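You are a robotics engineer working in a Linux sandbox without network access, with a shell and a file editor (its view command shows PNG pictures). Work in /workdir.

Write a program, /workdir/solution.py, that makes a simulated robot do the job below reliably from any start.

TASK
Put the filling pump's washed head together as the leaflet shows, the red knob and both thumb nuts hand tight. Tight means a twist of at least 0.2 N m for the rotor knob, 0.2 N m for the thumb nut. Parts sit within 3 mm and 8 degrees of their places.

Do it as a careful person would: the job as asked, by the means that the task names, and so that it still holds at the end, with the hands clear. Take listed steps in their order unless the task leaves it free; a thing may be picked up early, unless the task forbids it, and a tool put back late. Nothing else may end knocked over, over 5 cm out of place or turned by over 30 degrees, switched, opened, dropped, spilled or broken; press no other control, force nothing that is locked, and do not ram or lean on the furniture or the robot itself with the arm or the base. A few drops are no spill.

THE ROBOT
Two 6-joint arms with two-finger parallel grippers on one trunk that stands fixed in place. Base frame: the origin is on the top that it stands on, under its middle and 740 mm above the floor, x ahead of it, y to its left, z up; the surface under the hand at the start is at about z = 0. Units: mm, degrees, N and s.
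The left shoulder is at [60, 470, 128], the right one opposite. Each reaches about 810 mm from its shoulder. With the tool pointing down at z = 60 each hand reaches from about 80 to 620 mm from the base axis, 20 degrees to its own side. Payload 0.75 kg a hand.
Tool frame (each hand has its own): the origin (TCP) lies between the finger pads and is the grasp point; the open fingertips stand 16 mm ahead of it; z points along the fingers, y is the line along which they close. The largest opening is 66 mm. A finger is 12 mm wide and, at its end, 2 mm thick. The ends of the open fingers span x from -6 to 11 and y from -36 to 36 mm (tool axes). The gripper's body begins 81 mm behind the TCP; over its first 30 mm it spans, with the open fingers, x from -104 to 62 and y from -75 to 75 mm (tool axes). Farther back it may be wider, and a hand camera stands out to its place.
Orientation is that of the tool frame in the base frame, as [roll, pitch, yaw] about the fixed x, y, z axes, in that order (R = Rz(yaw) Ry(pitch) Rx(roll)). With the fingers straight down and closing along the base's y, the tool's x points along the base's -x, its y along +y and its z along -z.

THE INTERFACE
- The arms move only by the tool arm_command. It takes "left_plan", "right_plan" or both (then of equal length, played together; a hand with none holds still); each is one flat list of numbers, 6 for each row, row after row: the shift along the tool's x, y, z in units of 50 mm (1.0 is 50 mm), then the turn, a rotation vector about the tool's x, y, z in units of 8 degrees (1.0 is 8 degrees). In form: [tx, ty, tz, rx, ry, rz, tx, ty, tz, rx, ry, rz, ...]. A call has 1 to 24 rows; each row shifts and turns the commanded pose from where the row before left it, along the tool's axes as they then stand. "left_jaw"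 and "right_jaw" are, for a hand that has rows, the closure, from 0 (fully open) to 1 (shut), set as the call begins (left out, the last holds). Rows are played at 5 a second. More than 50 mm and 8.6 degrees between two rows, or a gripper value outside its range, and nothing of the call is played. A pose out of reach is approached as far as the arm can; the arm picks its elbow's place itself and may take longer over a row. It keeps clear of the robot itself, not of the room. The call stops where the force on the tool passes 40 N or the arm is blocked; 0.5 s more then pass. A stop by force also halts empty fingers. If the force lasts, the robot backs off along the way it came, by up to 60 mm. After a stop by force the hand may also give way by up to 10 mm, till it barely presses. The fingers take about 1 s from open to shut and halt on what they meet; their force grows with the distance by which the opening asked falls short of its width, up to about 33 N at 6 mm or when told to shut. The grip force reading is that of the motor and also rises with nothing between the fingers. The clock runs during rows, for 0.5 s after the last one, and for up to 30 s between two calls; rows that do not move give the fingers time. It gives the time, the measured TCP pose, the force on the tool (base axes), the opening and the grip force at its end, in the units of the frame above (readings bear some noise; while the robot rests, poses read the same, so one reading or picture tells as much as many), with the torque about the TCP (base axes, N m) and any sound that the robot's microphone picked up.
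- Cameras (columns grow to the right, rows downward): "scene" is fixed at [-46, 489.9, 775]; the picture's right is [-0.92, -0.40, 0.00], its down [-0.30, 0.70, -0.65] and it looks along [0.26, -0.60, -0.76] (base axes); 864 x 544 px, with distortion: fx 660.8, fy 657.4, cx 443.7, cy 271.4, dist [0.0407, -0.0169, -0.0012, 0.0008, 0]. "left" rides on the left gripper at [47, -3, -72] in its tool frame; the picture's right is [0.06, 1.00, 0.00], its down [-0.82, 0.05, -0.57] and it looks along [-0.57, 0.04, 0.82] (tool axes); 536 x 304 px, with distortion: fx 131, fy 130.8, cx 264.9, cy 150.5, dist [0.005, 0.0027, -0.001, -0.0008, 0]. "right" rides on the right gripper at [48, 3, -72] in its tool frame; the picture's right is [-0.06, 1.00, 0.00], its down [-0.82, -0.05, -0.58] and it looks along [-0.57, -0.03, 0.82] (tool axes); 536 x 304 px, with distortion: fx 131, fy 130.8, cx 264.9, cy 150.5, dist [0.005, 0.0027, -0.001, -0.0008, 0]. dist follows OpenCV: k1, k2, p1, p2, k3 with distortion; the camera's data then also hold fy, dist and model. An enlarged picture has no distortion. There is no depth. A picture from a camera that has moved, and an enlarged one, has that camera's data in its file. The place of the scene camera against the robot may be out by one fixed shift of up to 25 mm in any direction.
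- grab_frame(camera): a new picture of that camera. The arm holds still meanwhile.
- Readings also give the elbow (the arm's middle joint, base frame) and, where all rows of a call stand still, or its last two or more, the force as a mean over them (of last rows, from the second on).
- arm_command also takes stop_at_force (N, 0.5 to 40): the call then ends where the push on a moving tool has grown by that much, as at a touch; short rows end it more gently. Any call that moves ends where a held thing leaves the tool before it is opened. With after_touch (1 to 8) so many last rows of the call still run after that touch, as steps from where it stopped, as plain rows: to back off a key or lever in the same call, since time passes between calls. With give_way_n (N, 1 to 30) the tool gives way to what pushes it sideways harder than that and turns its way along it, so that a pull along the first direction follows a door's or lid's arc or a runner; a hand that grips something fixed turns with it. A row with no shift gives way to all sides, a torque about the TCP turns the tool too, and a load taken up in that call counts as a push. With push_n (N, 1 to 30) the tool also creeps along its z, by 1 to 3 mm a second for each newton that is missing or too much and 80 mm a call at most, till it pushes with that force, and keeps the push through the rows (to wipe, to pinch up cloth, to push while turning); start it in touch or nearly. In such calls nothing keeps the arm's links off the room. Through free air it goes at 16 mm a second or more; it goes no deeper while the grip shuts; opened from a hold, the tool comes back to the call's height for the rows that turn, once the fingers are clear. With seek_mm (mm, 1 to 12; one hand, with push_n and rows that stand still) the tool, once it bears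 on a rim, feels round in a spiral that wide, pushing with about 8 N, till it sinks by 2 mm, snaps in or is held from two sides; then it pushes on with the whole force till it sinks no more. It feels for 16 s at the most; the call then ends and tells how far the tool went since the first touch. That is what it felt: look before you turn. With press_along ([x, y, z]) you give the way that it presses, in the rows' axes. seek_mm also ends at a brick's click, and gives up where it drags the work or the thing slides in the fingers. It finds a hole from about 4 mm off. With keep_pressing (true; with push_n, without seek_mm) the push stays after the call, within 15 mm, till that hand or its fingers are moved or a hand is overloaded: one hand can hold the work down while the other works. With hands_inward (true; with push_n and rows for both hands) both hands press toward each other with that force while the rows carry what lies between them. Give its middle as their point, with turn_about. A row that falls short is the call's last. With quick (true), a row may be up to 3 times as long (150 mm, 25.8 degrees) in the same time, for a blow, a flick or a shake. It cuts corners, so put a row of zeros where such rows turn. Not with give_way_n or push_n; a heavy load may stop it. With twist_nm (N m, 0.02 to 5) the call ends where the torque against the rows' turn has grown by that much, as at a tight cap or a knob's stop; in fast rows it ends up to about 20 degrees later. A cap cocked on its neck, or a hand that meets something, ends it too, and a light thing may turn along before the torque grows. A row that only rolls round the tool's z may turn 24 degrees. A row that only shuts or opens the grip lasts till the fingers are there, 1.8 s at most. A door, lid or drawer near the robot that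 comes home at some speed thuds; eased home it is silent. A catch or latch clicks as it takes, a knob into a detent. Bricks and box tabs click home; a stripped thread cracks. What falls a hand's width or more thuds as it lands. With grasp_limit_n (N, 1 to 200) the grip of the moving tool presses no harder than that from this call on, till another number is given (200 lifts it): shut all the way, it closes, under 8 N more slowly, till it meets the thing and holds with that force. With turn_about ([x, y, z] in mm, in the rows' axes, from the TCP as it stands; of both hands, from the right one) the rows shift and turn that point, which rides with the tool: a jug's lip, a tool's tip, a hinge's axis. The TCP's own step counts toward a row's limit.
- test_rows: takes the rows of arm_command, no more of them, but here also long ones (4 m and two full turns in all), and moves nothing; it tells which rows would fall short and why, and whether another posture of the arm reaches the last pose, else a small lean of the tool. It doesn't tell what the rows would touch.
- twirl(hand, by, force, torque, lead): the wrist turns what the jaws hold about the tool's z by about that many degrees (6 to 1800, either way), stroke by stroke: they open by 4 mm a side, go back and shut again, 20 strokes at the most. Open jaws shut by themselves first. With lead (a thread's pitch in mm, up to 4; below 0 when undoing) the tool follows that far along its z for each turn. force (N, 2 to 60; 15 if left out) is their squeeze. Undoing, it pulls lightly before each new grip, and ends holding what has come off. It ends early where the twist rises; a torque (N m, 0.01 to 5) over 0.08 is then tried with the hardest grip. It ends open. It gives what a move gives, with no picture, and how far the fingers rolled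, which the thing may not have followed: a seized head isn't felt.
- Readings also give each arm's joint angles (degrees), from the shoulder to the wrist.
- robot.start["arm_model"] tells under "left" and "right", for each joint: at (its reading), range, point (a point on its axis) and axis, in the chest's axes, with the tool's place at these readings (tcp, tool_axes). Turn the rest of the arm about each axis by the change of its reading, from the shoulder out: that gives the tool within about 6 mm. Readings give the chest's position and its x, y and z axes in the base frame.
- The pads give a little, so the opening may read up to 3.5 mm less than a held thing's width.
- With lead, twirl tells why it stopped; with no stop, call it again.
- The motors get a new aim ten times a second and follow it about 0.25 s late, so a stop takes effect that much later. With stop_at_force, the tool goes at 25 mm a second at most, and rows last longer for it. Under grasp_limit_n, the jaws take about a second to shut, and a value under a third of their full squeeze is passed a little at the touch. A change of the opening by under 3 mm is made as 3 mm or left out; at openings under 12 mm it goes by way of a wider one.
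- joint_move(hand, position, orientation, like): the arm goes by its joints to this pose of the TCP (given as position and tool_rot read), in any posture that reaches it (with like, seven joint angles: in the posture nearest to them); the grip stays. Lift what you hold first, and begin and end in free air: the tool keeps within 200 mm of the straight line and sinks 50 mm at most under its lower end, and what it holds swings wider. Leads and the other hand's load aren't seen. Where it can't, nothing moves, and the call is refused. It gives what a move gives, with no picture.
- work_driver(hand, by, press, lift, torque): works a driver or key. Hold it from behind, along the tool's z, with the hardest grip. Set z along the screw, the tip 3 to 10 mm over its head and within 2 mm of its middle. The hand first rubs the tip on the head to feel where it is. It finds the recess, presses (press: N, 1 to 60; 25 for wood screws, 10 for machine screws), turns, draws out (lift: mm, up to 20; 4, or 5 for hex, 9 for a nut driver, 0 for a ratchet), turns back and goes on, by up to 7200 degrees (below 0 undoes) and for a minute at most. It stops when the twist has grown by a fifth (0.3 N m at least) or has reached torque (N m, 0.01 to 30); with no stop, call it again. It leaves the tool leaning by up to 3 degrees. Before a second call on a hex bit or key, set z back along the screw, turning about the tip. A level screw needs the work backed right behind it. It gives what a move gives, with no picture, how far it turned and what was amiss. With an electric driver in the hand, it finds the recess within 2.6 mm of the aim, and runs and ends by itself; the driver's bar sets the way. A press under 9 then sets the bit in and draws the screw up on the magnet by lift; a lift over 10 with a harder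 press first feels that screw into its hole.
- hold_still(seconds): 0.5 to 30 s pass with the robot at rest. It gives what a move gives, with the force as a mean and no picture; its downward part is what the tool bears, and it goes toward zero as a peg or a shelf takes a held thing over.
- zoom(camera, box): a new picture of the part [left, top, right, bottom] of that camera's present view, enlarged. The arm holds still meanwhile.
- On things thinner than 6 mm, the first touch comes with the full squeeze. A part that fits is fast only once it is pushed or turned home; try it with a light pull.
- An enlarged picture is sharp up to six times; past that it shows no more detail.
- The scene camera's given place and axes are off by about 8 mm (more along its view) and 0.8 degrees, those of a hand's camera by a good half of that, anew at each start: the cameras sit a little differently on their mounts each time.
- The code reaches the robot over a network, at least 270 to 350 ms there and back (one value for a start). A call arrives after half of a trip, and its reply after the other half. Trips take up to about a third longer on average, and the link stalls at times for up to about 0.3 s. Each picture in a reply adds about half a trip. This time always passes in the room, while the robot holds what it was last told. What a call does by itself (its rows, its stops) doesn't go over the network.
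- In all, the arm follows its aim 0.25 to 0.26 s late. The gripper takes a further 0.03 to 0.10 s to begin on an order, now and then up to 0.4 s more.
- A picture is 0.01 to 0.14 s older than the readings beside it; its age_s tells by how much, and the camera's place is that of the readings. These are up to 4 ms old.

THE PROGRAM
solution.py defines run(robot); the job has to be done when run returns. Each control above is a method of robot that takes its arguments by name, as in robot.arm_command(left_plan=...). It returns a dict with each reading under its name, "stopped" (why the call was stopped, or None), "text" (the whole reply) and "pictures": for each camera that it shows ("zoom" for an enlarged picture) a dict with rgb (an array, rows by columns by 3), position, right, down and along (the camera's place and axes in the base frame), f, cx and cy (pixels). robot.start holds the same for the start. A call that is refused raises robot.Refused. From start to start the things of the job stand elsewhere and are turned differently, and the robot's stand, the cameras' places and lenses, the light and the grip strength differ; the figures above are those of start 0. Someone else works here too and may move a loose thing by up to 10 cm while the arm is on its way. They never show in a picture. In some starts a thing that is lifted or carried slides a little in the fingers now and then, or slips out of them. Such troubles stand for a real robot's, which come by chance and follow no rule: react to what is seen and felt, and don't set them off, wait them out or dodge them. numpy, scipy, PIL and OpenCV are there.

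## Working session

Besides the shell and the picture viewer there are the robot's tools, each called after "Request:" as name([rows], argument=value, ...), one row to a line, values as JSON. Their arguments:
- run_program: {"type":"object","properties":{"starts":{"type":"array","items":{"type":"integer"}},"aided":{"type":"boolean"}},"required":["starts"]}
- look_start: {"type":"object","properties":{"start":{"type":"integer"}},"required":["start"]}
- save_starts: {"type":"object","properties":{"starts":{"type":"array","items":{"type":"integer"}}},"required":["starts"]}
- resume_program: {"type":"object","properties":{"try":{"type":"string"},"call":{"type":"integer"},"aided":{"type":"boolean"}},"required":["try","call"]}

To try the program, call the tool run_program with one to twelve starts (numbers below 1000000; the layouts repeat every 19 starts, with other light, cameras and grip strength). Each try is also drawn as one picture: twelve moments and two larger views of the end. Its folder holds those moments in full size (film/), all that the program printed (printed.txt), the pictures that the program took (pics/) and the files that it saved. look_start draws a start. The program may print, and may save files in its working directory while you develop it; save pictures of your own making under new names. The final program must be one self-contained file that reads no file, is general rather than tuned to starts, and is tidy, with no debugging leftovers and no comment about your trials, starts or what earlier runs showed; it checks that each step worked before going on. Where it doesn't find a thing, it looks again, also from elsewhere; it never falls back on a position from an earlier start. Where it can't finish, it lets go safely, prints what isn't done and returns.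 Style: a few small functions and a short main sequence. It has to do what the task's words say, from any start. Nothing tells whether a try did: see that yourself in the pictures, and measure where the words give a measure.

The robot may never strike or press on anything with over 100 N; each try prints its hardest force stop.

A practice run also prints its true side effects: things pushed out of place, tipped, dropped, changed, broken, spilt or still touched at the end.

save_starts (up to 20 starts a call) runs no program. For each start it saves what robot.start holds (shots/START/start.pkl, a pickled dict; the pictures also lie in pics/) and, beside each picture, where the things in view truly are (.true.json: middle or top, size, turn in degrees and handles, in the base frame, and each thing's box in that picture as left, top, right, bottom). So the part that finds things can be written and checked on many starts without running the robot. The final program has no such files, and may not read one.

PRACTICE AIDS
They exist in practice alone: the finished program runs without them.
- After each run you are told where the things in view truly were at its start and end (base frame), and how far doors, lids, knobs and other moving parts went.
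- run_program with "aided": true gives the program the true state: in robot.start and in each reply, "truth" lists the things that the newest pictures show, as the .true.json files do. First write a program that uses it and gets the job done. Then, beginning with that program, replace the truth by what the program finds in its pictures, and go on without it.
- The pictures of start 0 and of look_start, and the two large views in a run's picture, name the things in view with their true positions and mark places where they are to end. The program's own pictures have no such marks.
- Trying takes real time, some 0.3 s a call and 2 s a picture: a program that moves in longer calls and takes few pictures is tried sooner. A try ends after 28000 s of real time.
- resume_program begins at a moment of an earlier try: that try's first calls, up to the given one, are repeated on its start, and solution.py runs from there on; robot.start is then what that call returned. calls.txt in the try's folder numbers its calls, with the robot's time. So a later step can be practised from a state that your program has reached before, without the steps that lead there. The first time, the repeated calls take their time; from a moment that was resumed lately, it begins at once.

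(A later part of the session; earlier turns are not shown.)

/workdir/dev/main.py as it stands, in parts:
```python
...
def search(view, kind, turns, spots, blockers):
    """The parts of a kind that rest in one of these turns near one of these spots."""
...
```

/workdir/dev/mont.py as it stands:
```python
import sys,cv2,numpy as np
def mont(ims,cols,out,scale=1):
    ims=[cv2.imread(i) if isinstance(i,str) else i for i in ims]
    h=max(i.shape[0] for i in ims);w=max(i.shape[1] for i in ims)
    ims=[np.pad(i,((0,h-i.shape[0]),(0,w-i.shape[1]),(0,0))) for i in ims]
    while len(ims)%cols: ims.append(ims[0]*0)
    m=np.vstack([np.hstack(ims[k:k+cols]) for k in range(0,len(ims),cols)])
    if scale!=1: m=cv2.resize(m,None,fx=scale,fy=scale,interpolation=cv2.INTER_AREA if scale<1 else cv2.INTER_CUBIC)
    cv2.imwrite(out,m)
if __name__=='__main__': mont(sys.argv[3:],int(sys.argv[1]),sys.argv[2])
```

```bash
cd /workdir; ls runs/038_start91/pics | grep png | tr '\n' ' ' | cut -c1-3000; echo; awk '$4=="zoom"{n++; if ($2>880 && $2<1300) printf "%d@%d(%d) ", n,$2,$1}' runs/038_start91/calls.txt
```

```text
000_left.png 000_right.png 000_scene.png 002_zoom.png 006_zoom.png 010_zoom.png 015_zoom.png 020_zoom.png 024_zoom.png 029_zoom.png 036_zoom.png 041_zoom.png 045_zoom.png 050_zoom.png 056_zoom.png 062_zoom.png 064_zoom.png 065_zoom.png 069_zoom.png 070_zoom.png 072_zoom.png 075_zoom.png 076_zoom.png 078_zoom.png 079_zoom.png 080_zoom.png 084_zoom.png 085_zoom.png 087_zoom.png 088_zoom.png 094_zoom.png 095_zoom.png 096_zoom.png 097_zoom.png 099_zoom.png 1000_zoom.png 1001_zoom.png 1008_zoom.png 1017_zoom.png 1025_zoom.png 102_zoom.png 1033_zoom.png 103_zoom.png 1041_zoom.png 1050_zoom.png 1059_zoom.png 105_zoom.png 1068_zoom.png 106_zoom.png 1079_zoom.png 107_zoom.png 108_zoom.png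 1095_zoom.png 1098_zoom.png 1099_zoom.png 109_zoom.png 1100_zoom.png 1105_zoom.png 1106_zoom.png 1109_zoom.png 1114_zoom.png 1119_zoom.png 111_zoom.png 1120_zoom.png 1121_zoom.png 1124_zoom.png 1129_zoom.png 112_zoom.png 1130_zoom.png 1131_zoom.png 1134_zoom.png 1137_zoom.png 1138_zoom.png 113_zoom.png 1140_zoom.png 1145_zoom.png 1146_zoom.png 1151_zoom.png 1156_zoom.png 1159_zoom.png 1164_zoom.png 1165_zoom.png 1166_zoom.png 116_zoom.png 1171_zoom.png 1176_zoom.png 1179_zoom.png 117_zoom.png 1180_zoom.png 1183_zoom.png 1184_zoom.png 1187_zoom.png 1191_zoom.png 1192_zoom.png 1193_zoom.png 1198_zoom.png 1199_zoom.png 119_zoom.png 1200_zoom.png 1203_zoom.png 1208_zoom.png 120_zoom.png 1213_zoom.png 1214_zoom.png 1215_zoom.png 121_zoom.png 1221_zoom.png 1222_zoom.png 1225_zoom.png 1226_zoom.png 122_zoom.png 1231_zoom.png 1234_zoom.png 1235_zoom.png 1236_zoom.png 123_zoom.png 1246_zoom.png 1256_zoom.png 1260_zoom.png 1261_zoom.png 1263_zoom.png 1264_zoom.png 126_zoom.png 1271_zoom.png 1272_zoom.png 1279_zoom.png 127_zoom.png 1288_zoom.png 1298_zoom.png 129_zoom.png 1306_zoom.png 1314_zoom.png 1322_zoom.png 1330_zoom.png 1343_zoom.png 141_zoom.png 156_zoom.png 161_zoom.png 162_zoom.png 164_zoom.png 165_zoom.png 185_zoom.png 186_zoom.png 193_zoom.png 202_zoom.png 206_zoom.png 207_zoom.png 209_zoom.png 210_zoom.png 225_zoom.png 226_zoom.png 253_zoom.png 264_zoom.png 269_zoom.png 270_zoom.png 273_zoom.png 274_zoom.png 286_zoom.png 287_zoom.png 299_zoom.png 311_zoom.png 316_zoom.png 336_zoom.png 346_zoom.png 351_zoom.png 352_zoom.png 354_zoom.png 356_zoom.png 370_zoom.png 371_zoom.png 390_zoom.png 400_zoom.png 406_zoom.png 422_zoom.png 429_zoom.png 433_zoom.png 434_zoom.png 436_zoom.png 437_zoom.png 452_zoom.png 453_zoom.png 464_zoom.png 474_zoom.png 478_zoom.png 479_zoom.png 481_zoom.png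 482_zoom.png 493_zoom.png 494_zoom.png 502_zoom.png 512_zoom.png 517_zoom.png 518_zoom.png 520_zoom.png 521_zoom.png 530_zoom.png 531_zoom.png 542_zoom.png 550_zoom.png 558_zoom.png 567_zoom.png 576_zoom.png 586_zoom.png 595_zoom.png 605_zoom.png 615_zoom.png 632_zoom.png 633_zoom.png 641_zoom.png 651_zoom.png 655_zoom.png 656_zoom.png 658_zoom.png 659_zoom.png 676_zoom.png 677_zoom.png 685_zoom.png 686_zoom.png 694_zoom.png 704_zoom.png 708_zoom.png 709_zoom.png 711_zoom.png 712_zoom.png 725_zo

146@883(703) 147@888(707) 148@888(708) 149@890(710) 150@891(711) 151@910(722) 152@911(723) 153@915(727) 154@916(728) 155@922(731) 156@924(732) 157@932(737) 158@934(738) 159@941(743) 160@942(744) 161@947(747) 162@949(748) 163@961(762) 164@970(772) 165@979(780) 166@981(781) 167@989(786) 168@991(787) 169@998(792) 170@1001(793) 171@1001(794) 172@1002(795) 173@1011(805) 174@1019(811) 175@1028(820) 176@1038(825) 177@1057(837) 178@1064(843) 179@1071(847) 180@1086(860) 181@1095(868) 182@1100(872) 183@1100(873) 184@1102(875) 185@1103(876) 186@1126(886) 187@1126(887) 188@1131(891) 189@1131(892) 190@1137(895) 191@1138(896) 192@1147(901) 193@1148(902) 194@1155(907) 195@1156(908) 196@1161(911) 197@1163(912) 198@1170(920) 199@1180(930) 200@1184(934) 201@1185(935) 202@1187(937) 203@1187(938) 204@1195(945) 205@1195(946) 206@1204(953) 207@1219(961) 208@1236(969) 209@1252(977) 210@1269(985) 211@1284(993) 
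```

```bash
cd /workdir; cat > dev/strip.py <<'E'
import sys,glob,cv2,re,numpy as np
from mont import mont
d,t0,t1,out=sys.argv[1],float(sys.argv[2]),float(sys.argv[3]),sys.argv[4]
z=[(int(l.split()[0]),float(l.split()[1])) for l in open(d+'/calls.txt') if l.split()[-1]=='zoom']
f=sorted(glob.glob(d+'/pics/*_zoom.png'),key=lambda p:int(re.search(r'(\d+)_zoom',p)[1]))
print(len(z),len(f))
ims=[]
for (c,t),p in zip(z,f):
    if t0<=t<=t1:
        im=cv2.resize(cv2.imread(p),(400,227),interpolation=cv2.INTER_AREA); cv2.putText(im,f'{c} {t:.0f}s',(3,16),0,.55,(0,0,255),2); ims.append(im)
mont(ims,4,out)
E
cd dev; python3 strip.py ../runs/038_start91 905 1060 /tmp/a.png;  python3 strip.py ../runs/038_start91 1060 1200 /tmp/b.png
```

```text
283 283
283 283
```

View /tmp/a.png

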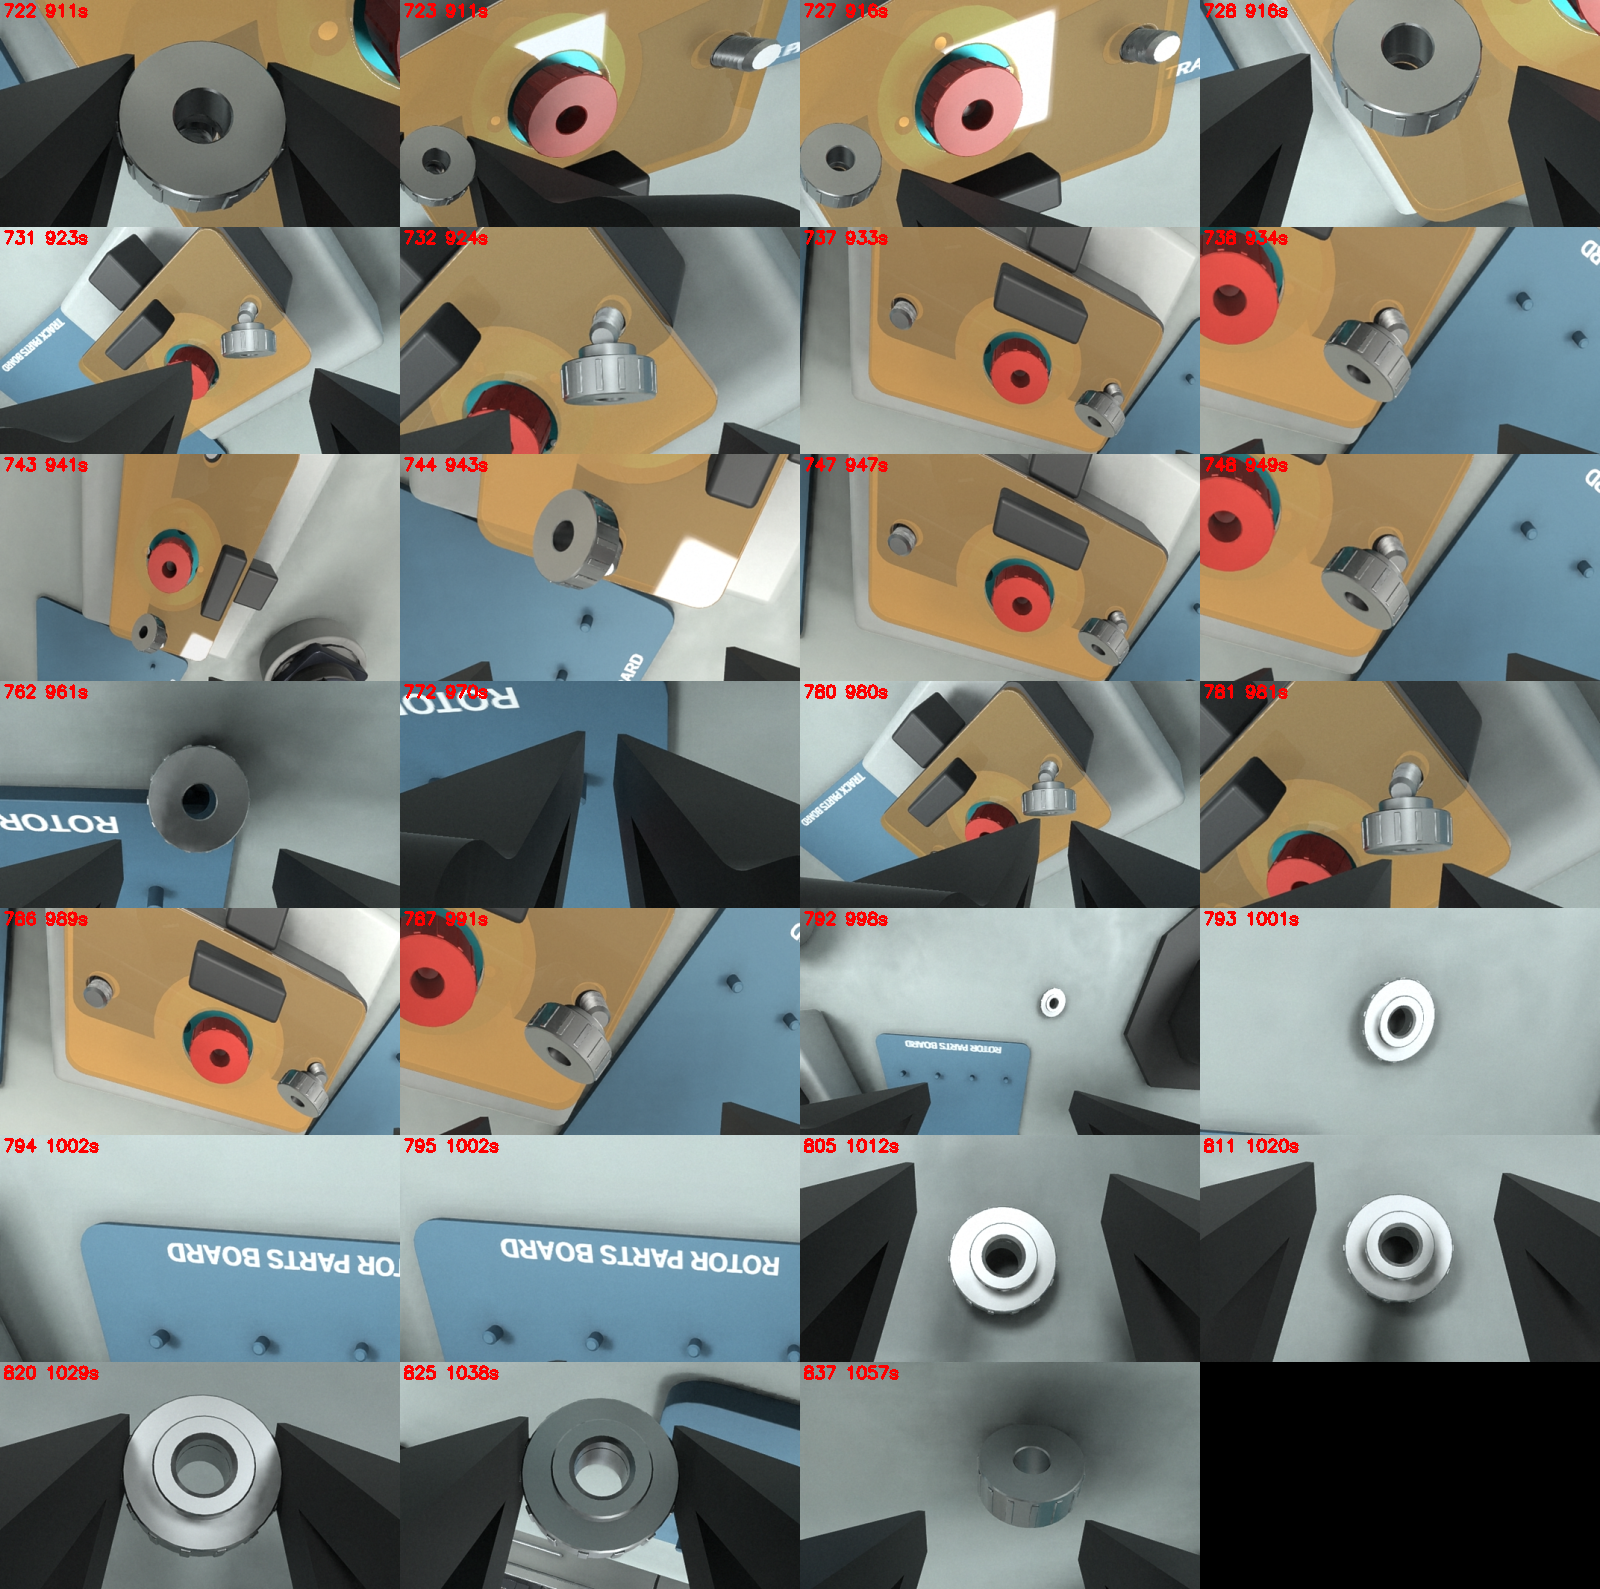

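View /tmp/b.png

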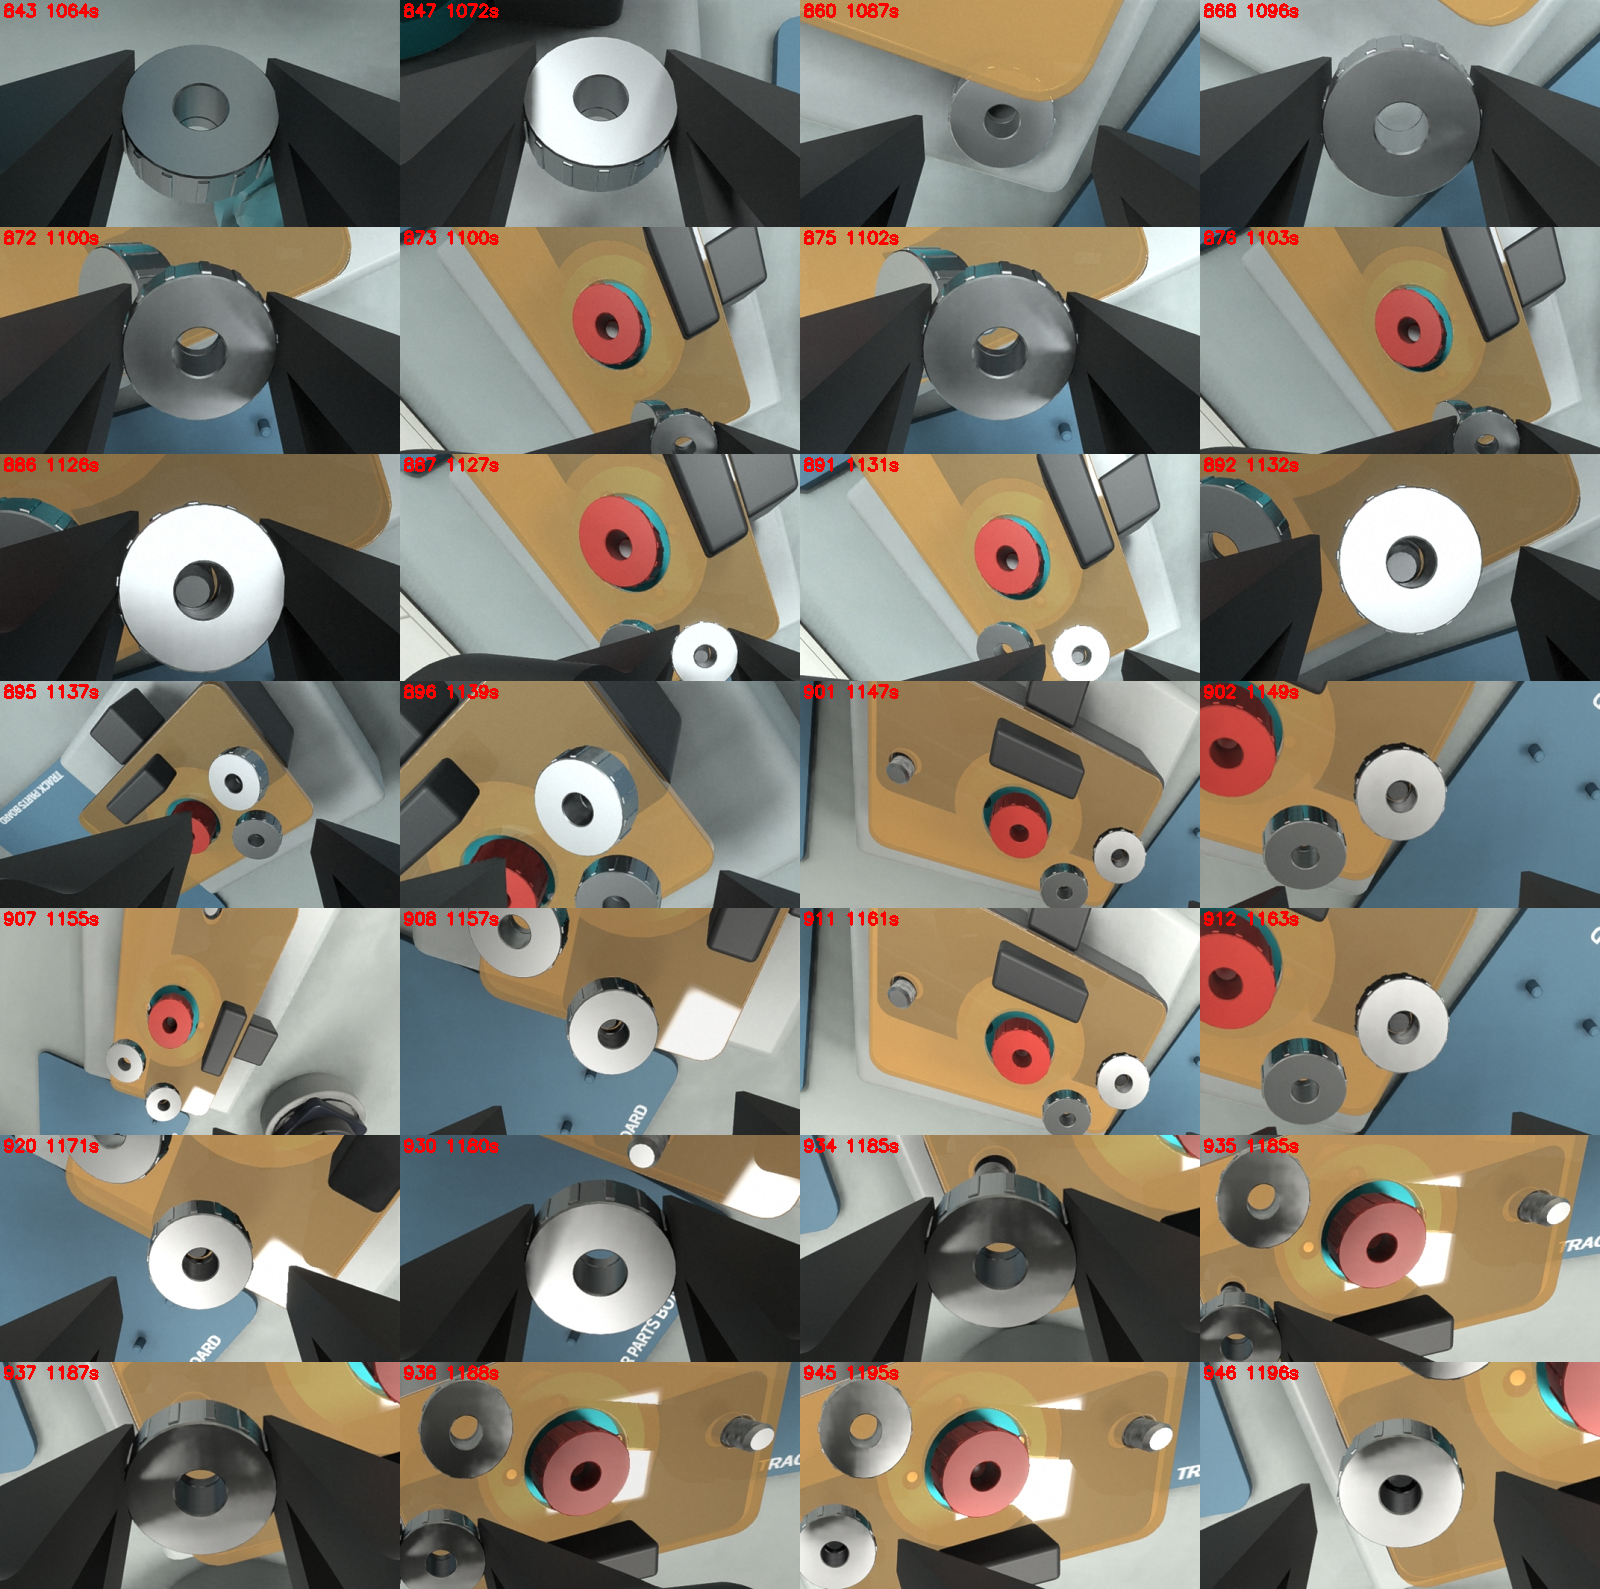

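```bash
cd /workdir/dev; python3 strip.py ../runs/038_start91 870 917 /tmp/c.png; awk '$2>870 && $2<920' ../runs/038_start91/calls.txt | awk '{printf "%s:%s:%s ",$1,$2,substr($4,1,1)}'
```

```text
283 283
693:873.4:a 694:874.4:a 695:874.7:z 696:875.8:t 697:876.1:t 698:877.7:a 699:878.8:a 700:879.8:a 701:881.4:a 702:882.9:a 703:883.2:z 704:883.8:t 705:886.6:a 706:887.9:a 707:888.2:z 708:888.7:z 709:890.1:a 710:890.5:z 711:891.0:z 712:892.3:a 713:893.4:a 714:894.4:a 715:895.6:a 716:896.9:a 717:897.9:a 718:898.9:a 719:908.5:a 720:909.5:j 721:910.5:j 722:910.8:z 723:911.4:z 724:913.1:a 725:914.3:a 726:915.4:j 727:915.6:z 728:916.3:z 729:916.9:t 
```

View /tmp/c.png

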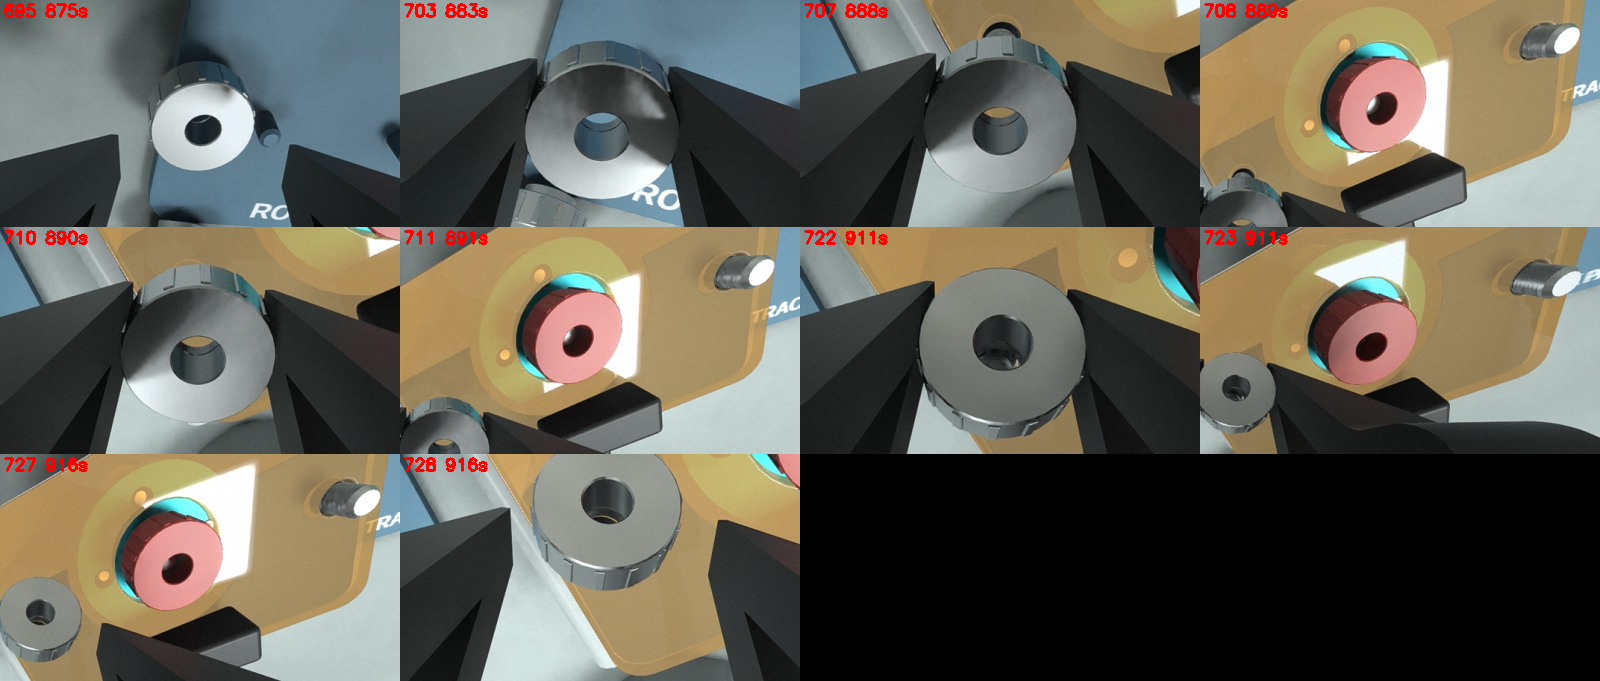

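```bash
cd /workdir/dev; awk '$2>870' ../runs/038_start90/calls.txt | awk '{printf "%s:%d:%s ",$1,$2,substr($4,1,1)}'; python3 strip.py ../runs/038_start90 870 1130 /tmp/a.png;  python3 strip.py ../runs/038_start90 1130 1440 /tmp/b.png
```

```text
616:870:t 617:873:a 618:873:t 619:877:a 620:878:a 621:879:z 622:880:t 623:885:a 624:888:a 625:889:a 626:889:z 627:891:a 628:892:a 629:893:a 630:895:a 631:896:a 632:897:z 633:897:t 634:900:a 635:901:a 636:902:z 637:902:z 638:904:a 639:904:z 640:905:z 641:906:a 642:907:a 643:909:a 644:910:a 645:911:a 646:912:a 647:913:a 648:915:a 649:916:a 650:917:j 651:917:z 652:918:z 653:919:t 654:923:a 655:923:t 656:929:a 657:931:a 658:932:a 659:933:a 660:934:a 661:935:a 662:936:z 663:937:a 664:938:a 665:940:a 666:946:a 667:949:a 668:950:a 669:954:a 670:954:z 671:955:a 672:957:a 673:959:a 674:965:a 675:967:a 676:968:a 677:972:a 678:972:z 679:973:a 680:974:a 681:977:a 682:982:a 683:984:a 684:985:a 685:989:a 686:989:z 687:991:a 688:992:a 689:994:a 690:999:a 691:1002:a 692:1003:a 693:1006:a 694:1007:z 695:1008:a 696:1009:a 697:1011:a 698:1018:a 699:1022:a 700:1024:a 701:1025:a 702:1028:a 703:1029:z 704:1030:a 705:1031:a 706:1032:a 707:1041:a 708:1045:a 709:1047:a 710:1048:a 711:1051:a 712:1052:z 713:1053:a 714:1054:a 715:1055:a 716:1057:a 717:1064:a 718:1068:a 719:1070:a 720:1071:a 721:1074:a 722:1075:z 723:1076:a 724:1077:a 725:1079:a 726:1087:a 727:1088:j 728:1089:a 729:1090:a 730:1091:a 731:1094:a 732:1094:z 733:1095:a 734:1096:a 735:1098:a 736:1100:a 737:1101:j 738:1102:a 739:1104:a 740:1105:a 741:1106:t 742:1106:t 743:1107:t 744:1112:a 745:1114:a 746:1114:t 747:1120:a 748:1122:a 749:1123:a 750:1123:z 751:1124:t 752:1125:t 753:1126:a 754:1127:a 755:1128:a 756:1129:a 757:1131:a 758:1131:z 759:1132:t 760:1134:a 761:1135:a 762:1136:z 763:1136:z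 764:1138:a 765:1138:z 766:1139:z 767:1140:a 768:1141:a 769:1142:a 770:1144:a 771:1146:a 772:1147:j 773:1147:z 774:1148:z 775:1148:t 776:1154:a 777:1154:z 778:1156:z 779:1157:t 780:1160:a 781:1161:t 782:1164:a 783:1164:z 784:1166:z 785:1168:j 786:1169:j 787:1169:t 788:1172:a 789:1173:z 790:1175:z 791:1175:t 792:1178:a 793:1179:z 794:1181:z 795:1182:t 796:1185:a 797:1185:t 798:1189:a 799:1189:z 800:1193:z 801:1194:z 802:1195:t 803:1197:a 804:1199:a 805:1199:z 806:1201:a 807:1202:a 808:1203:a 809:1205:a 810:1206:a 811:1207:z 812:1207:t 813:1211:a 814:1212:a 815:1213:z 816:1213:z 817:1215:a 818:1215:z 819:1216:z 820:1217:a 821:1218:a 822:1219:a 823:1220:a 824:1222:a 825:1224:a 826:1225:j 827:1225:z 828:1226:z 829:1226:t 830:1230:a 831:1230:t 832:1236:a 833:1238:a 834:1240:a 835:1241:a 836:1242:a 837:1243:a 838:1243:z 839:1245:a 840:1246:a 841:1248:a 842:1252:a 843:1254:a 844:1255:a 845:1259:a 846:1259:z 847:1261:a 848:1262:a 849:1263:a 850:1265:a 851:1272:a 852:1274:a 853:1275:a 854:1279:a 855:1279:z 856:1280:a 857:1281:a 858:1283:a 859:1290:a 860:1292:a 861:1293:a 862:1297:a 863:1297:z 864:1299:a 865:1300:a 866:1302:a 867:1308:a 868:1310:a 869:1311:a 870:1315:a 871:1315:z 872:1317:a 873:1318:a 874:1320:a 875:1326:a 876:1331:a 877:1333:a 878:1334:a 879:1337:a 880:1338:z 881:1339:a 882:1340:a 883:1341:a 884:1348:a 885:1353:a 886:1355:a 887:1356:a 888:1359:a 889:1360:z 890:1361:a 891:1362:a 892:1363:a 893:1365:a 894:1372:a 895:1376:a 896:1378:a 897:1379:a 898:1382:a 899:1383:z 900:1384:a 901:1385:a 902:1387:a 903:1390:a 904:1391:j 905:1392:a 906:1393:a 907:1394:a 908:1395:a 909:1396:a 910:1397:a 911:1399:a 912:1400:a 913:1401:a 914:1402:z 915:1403:a 916:1404:a 917:1406:a 918:1409:a 919:1410:j 920:1411:a 921:1413:a 922:1414:a 923:1415:a 924:1416:z 925:1417:a 926:1418:a 927:1419:a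 928:1422:a 929:1423:j 930:1424:a 931:1425:a 932:1427:a 933:1428:j 934:1429:j 935:1429:t 936:1435:a 937:1436:a 199 199
199 199
```

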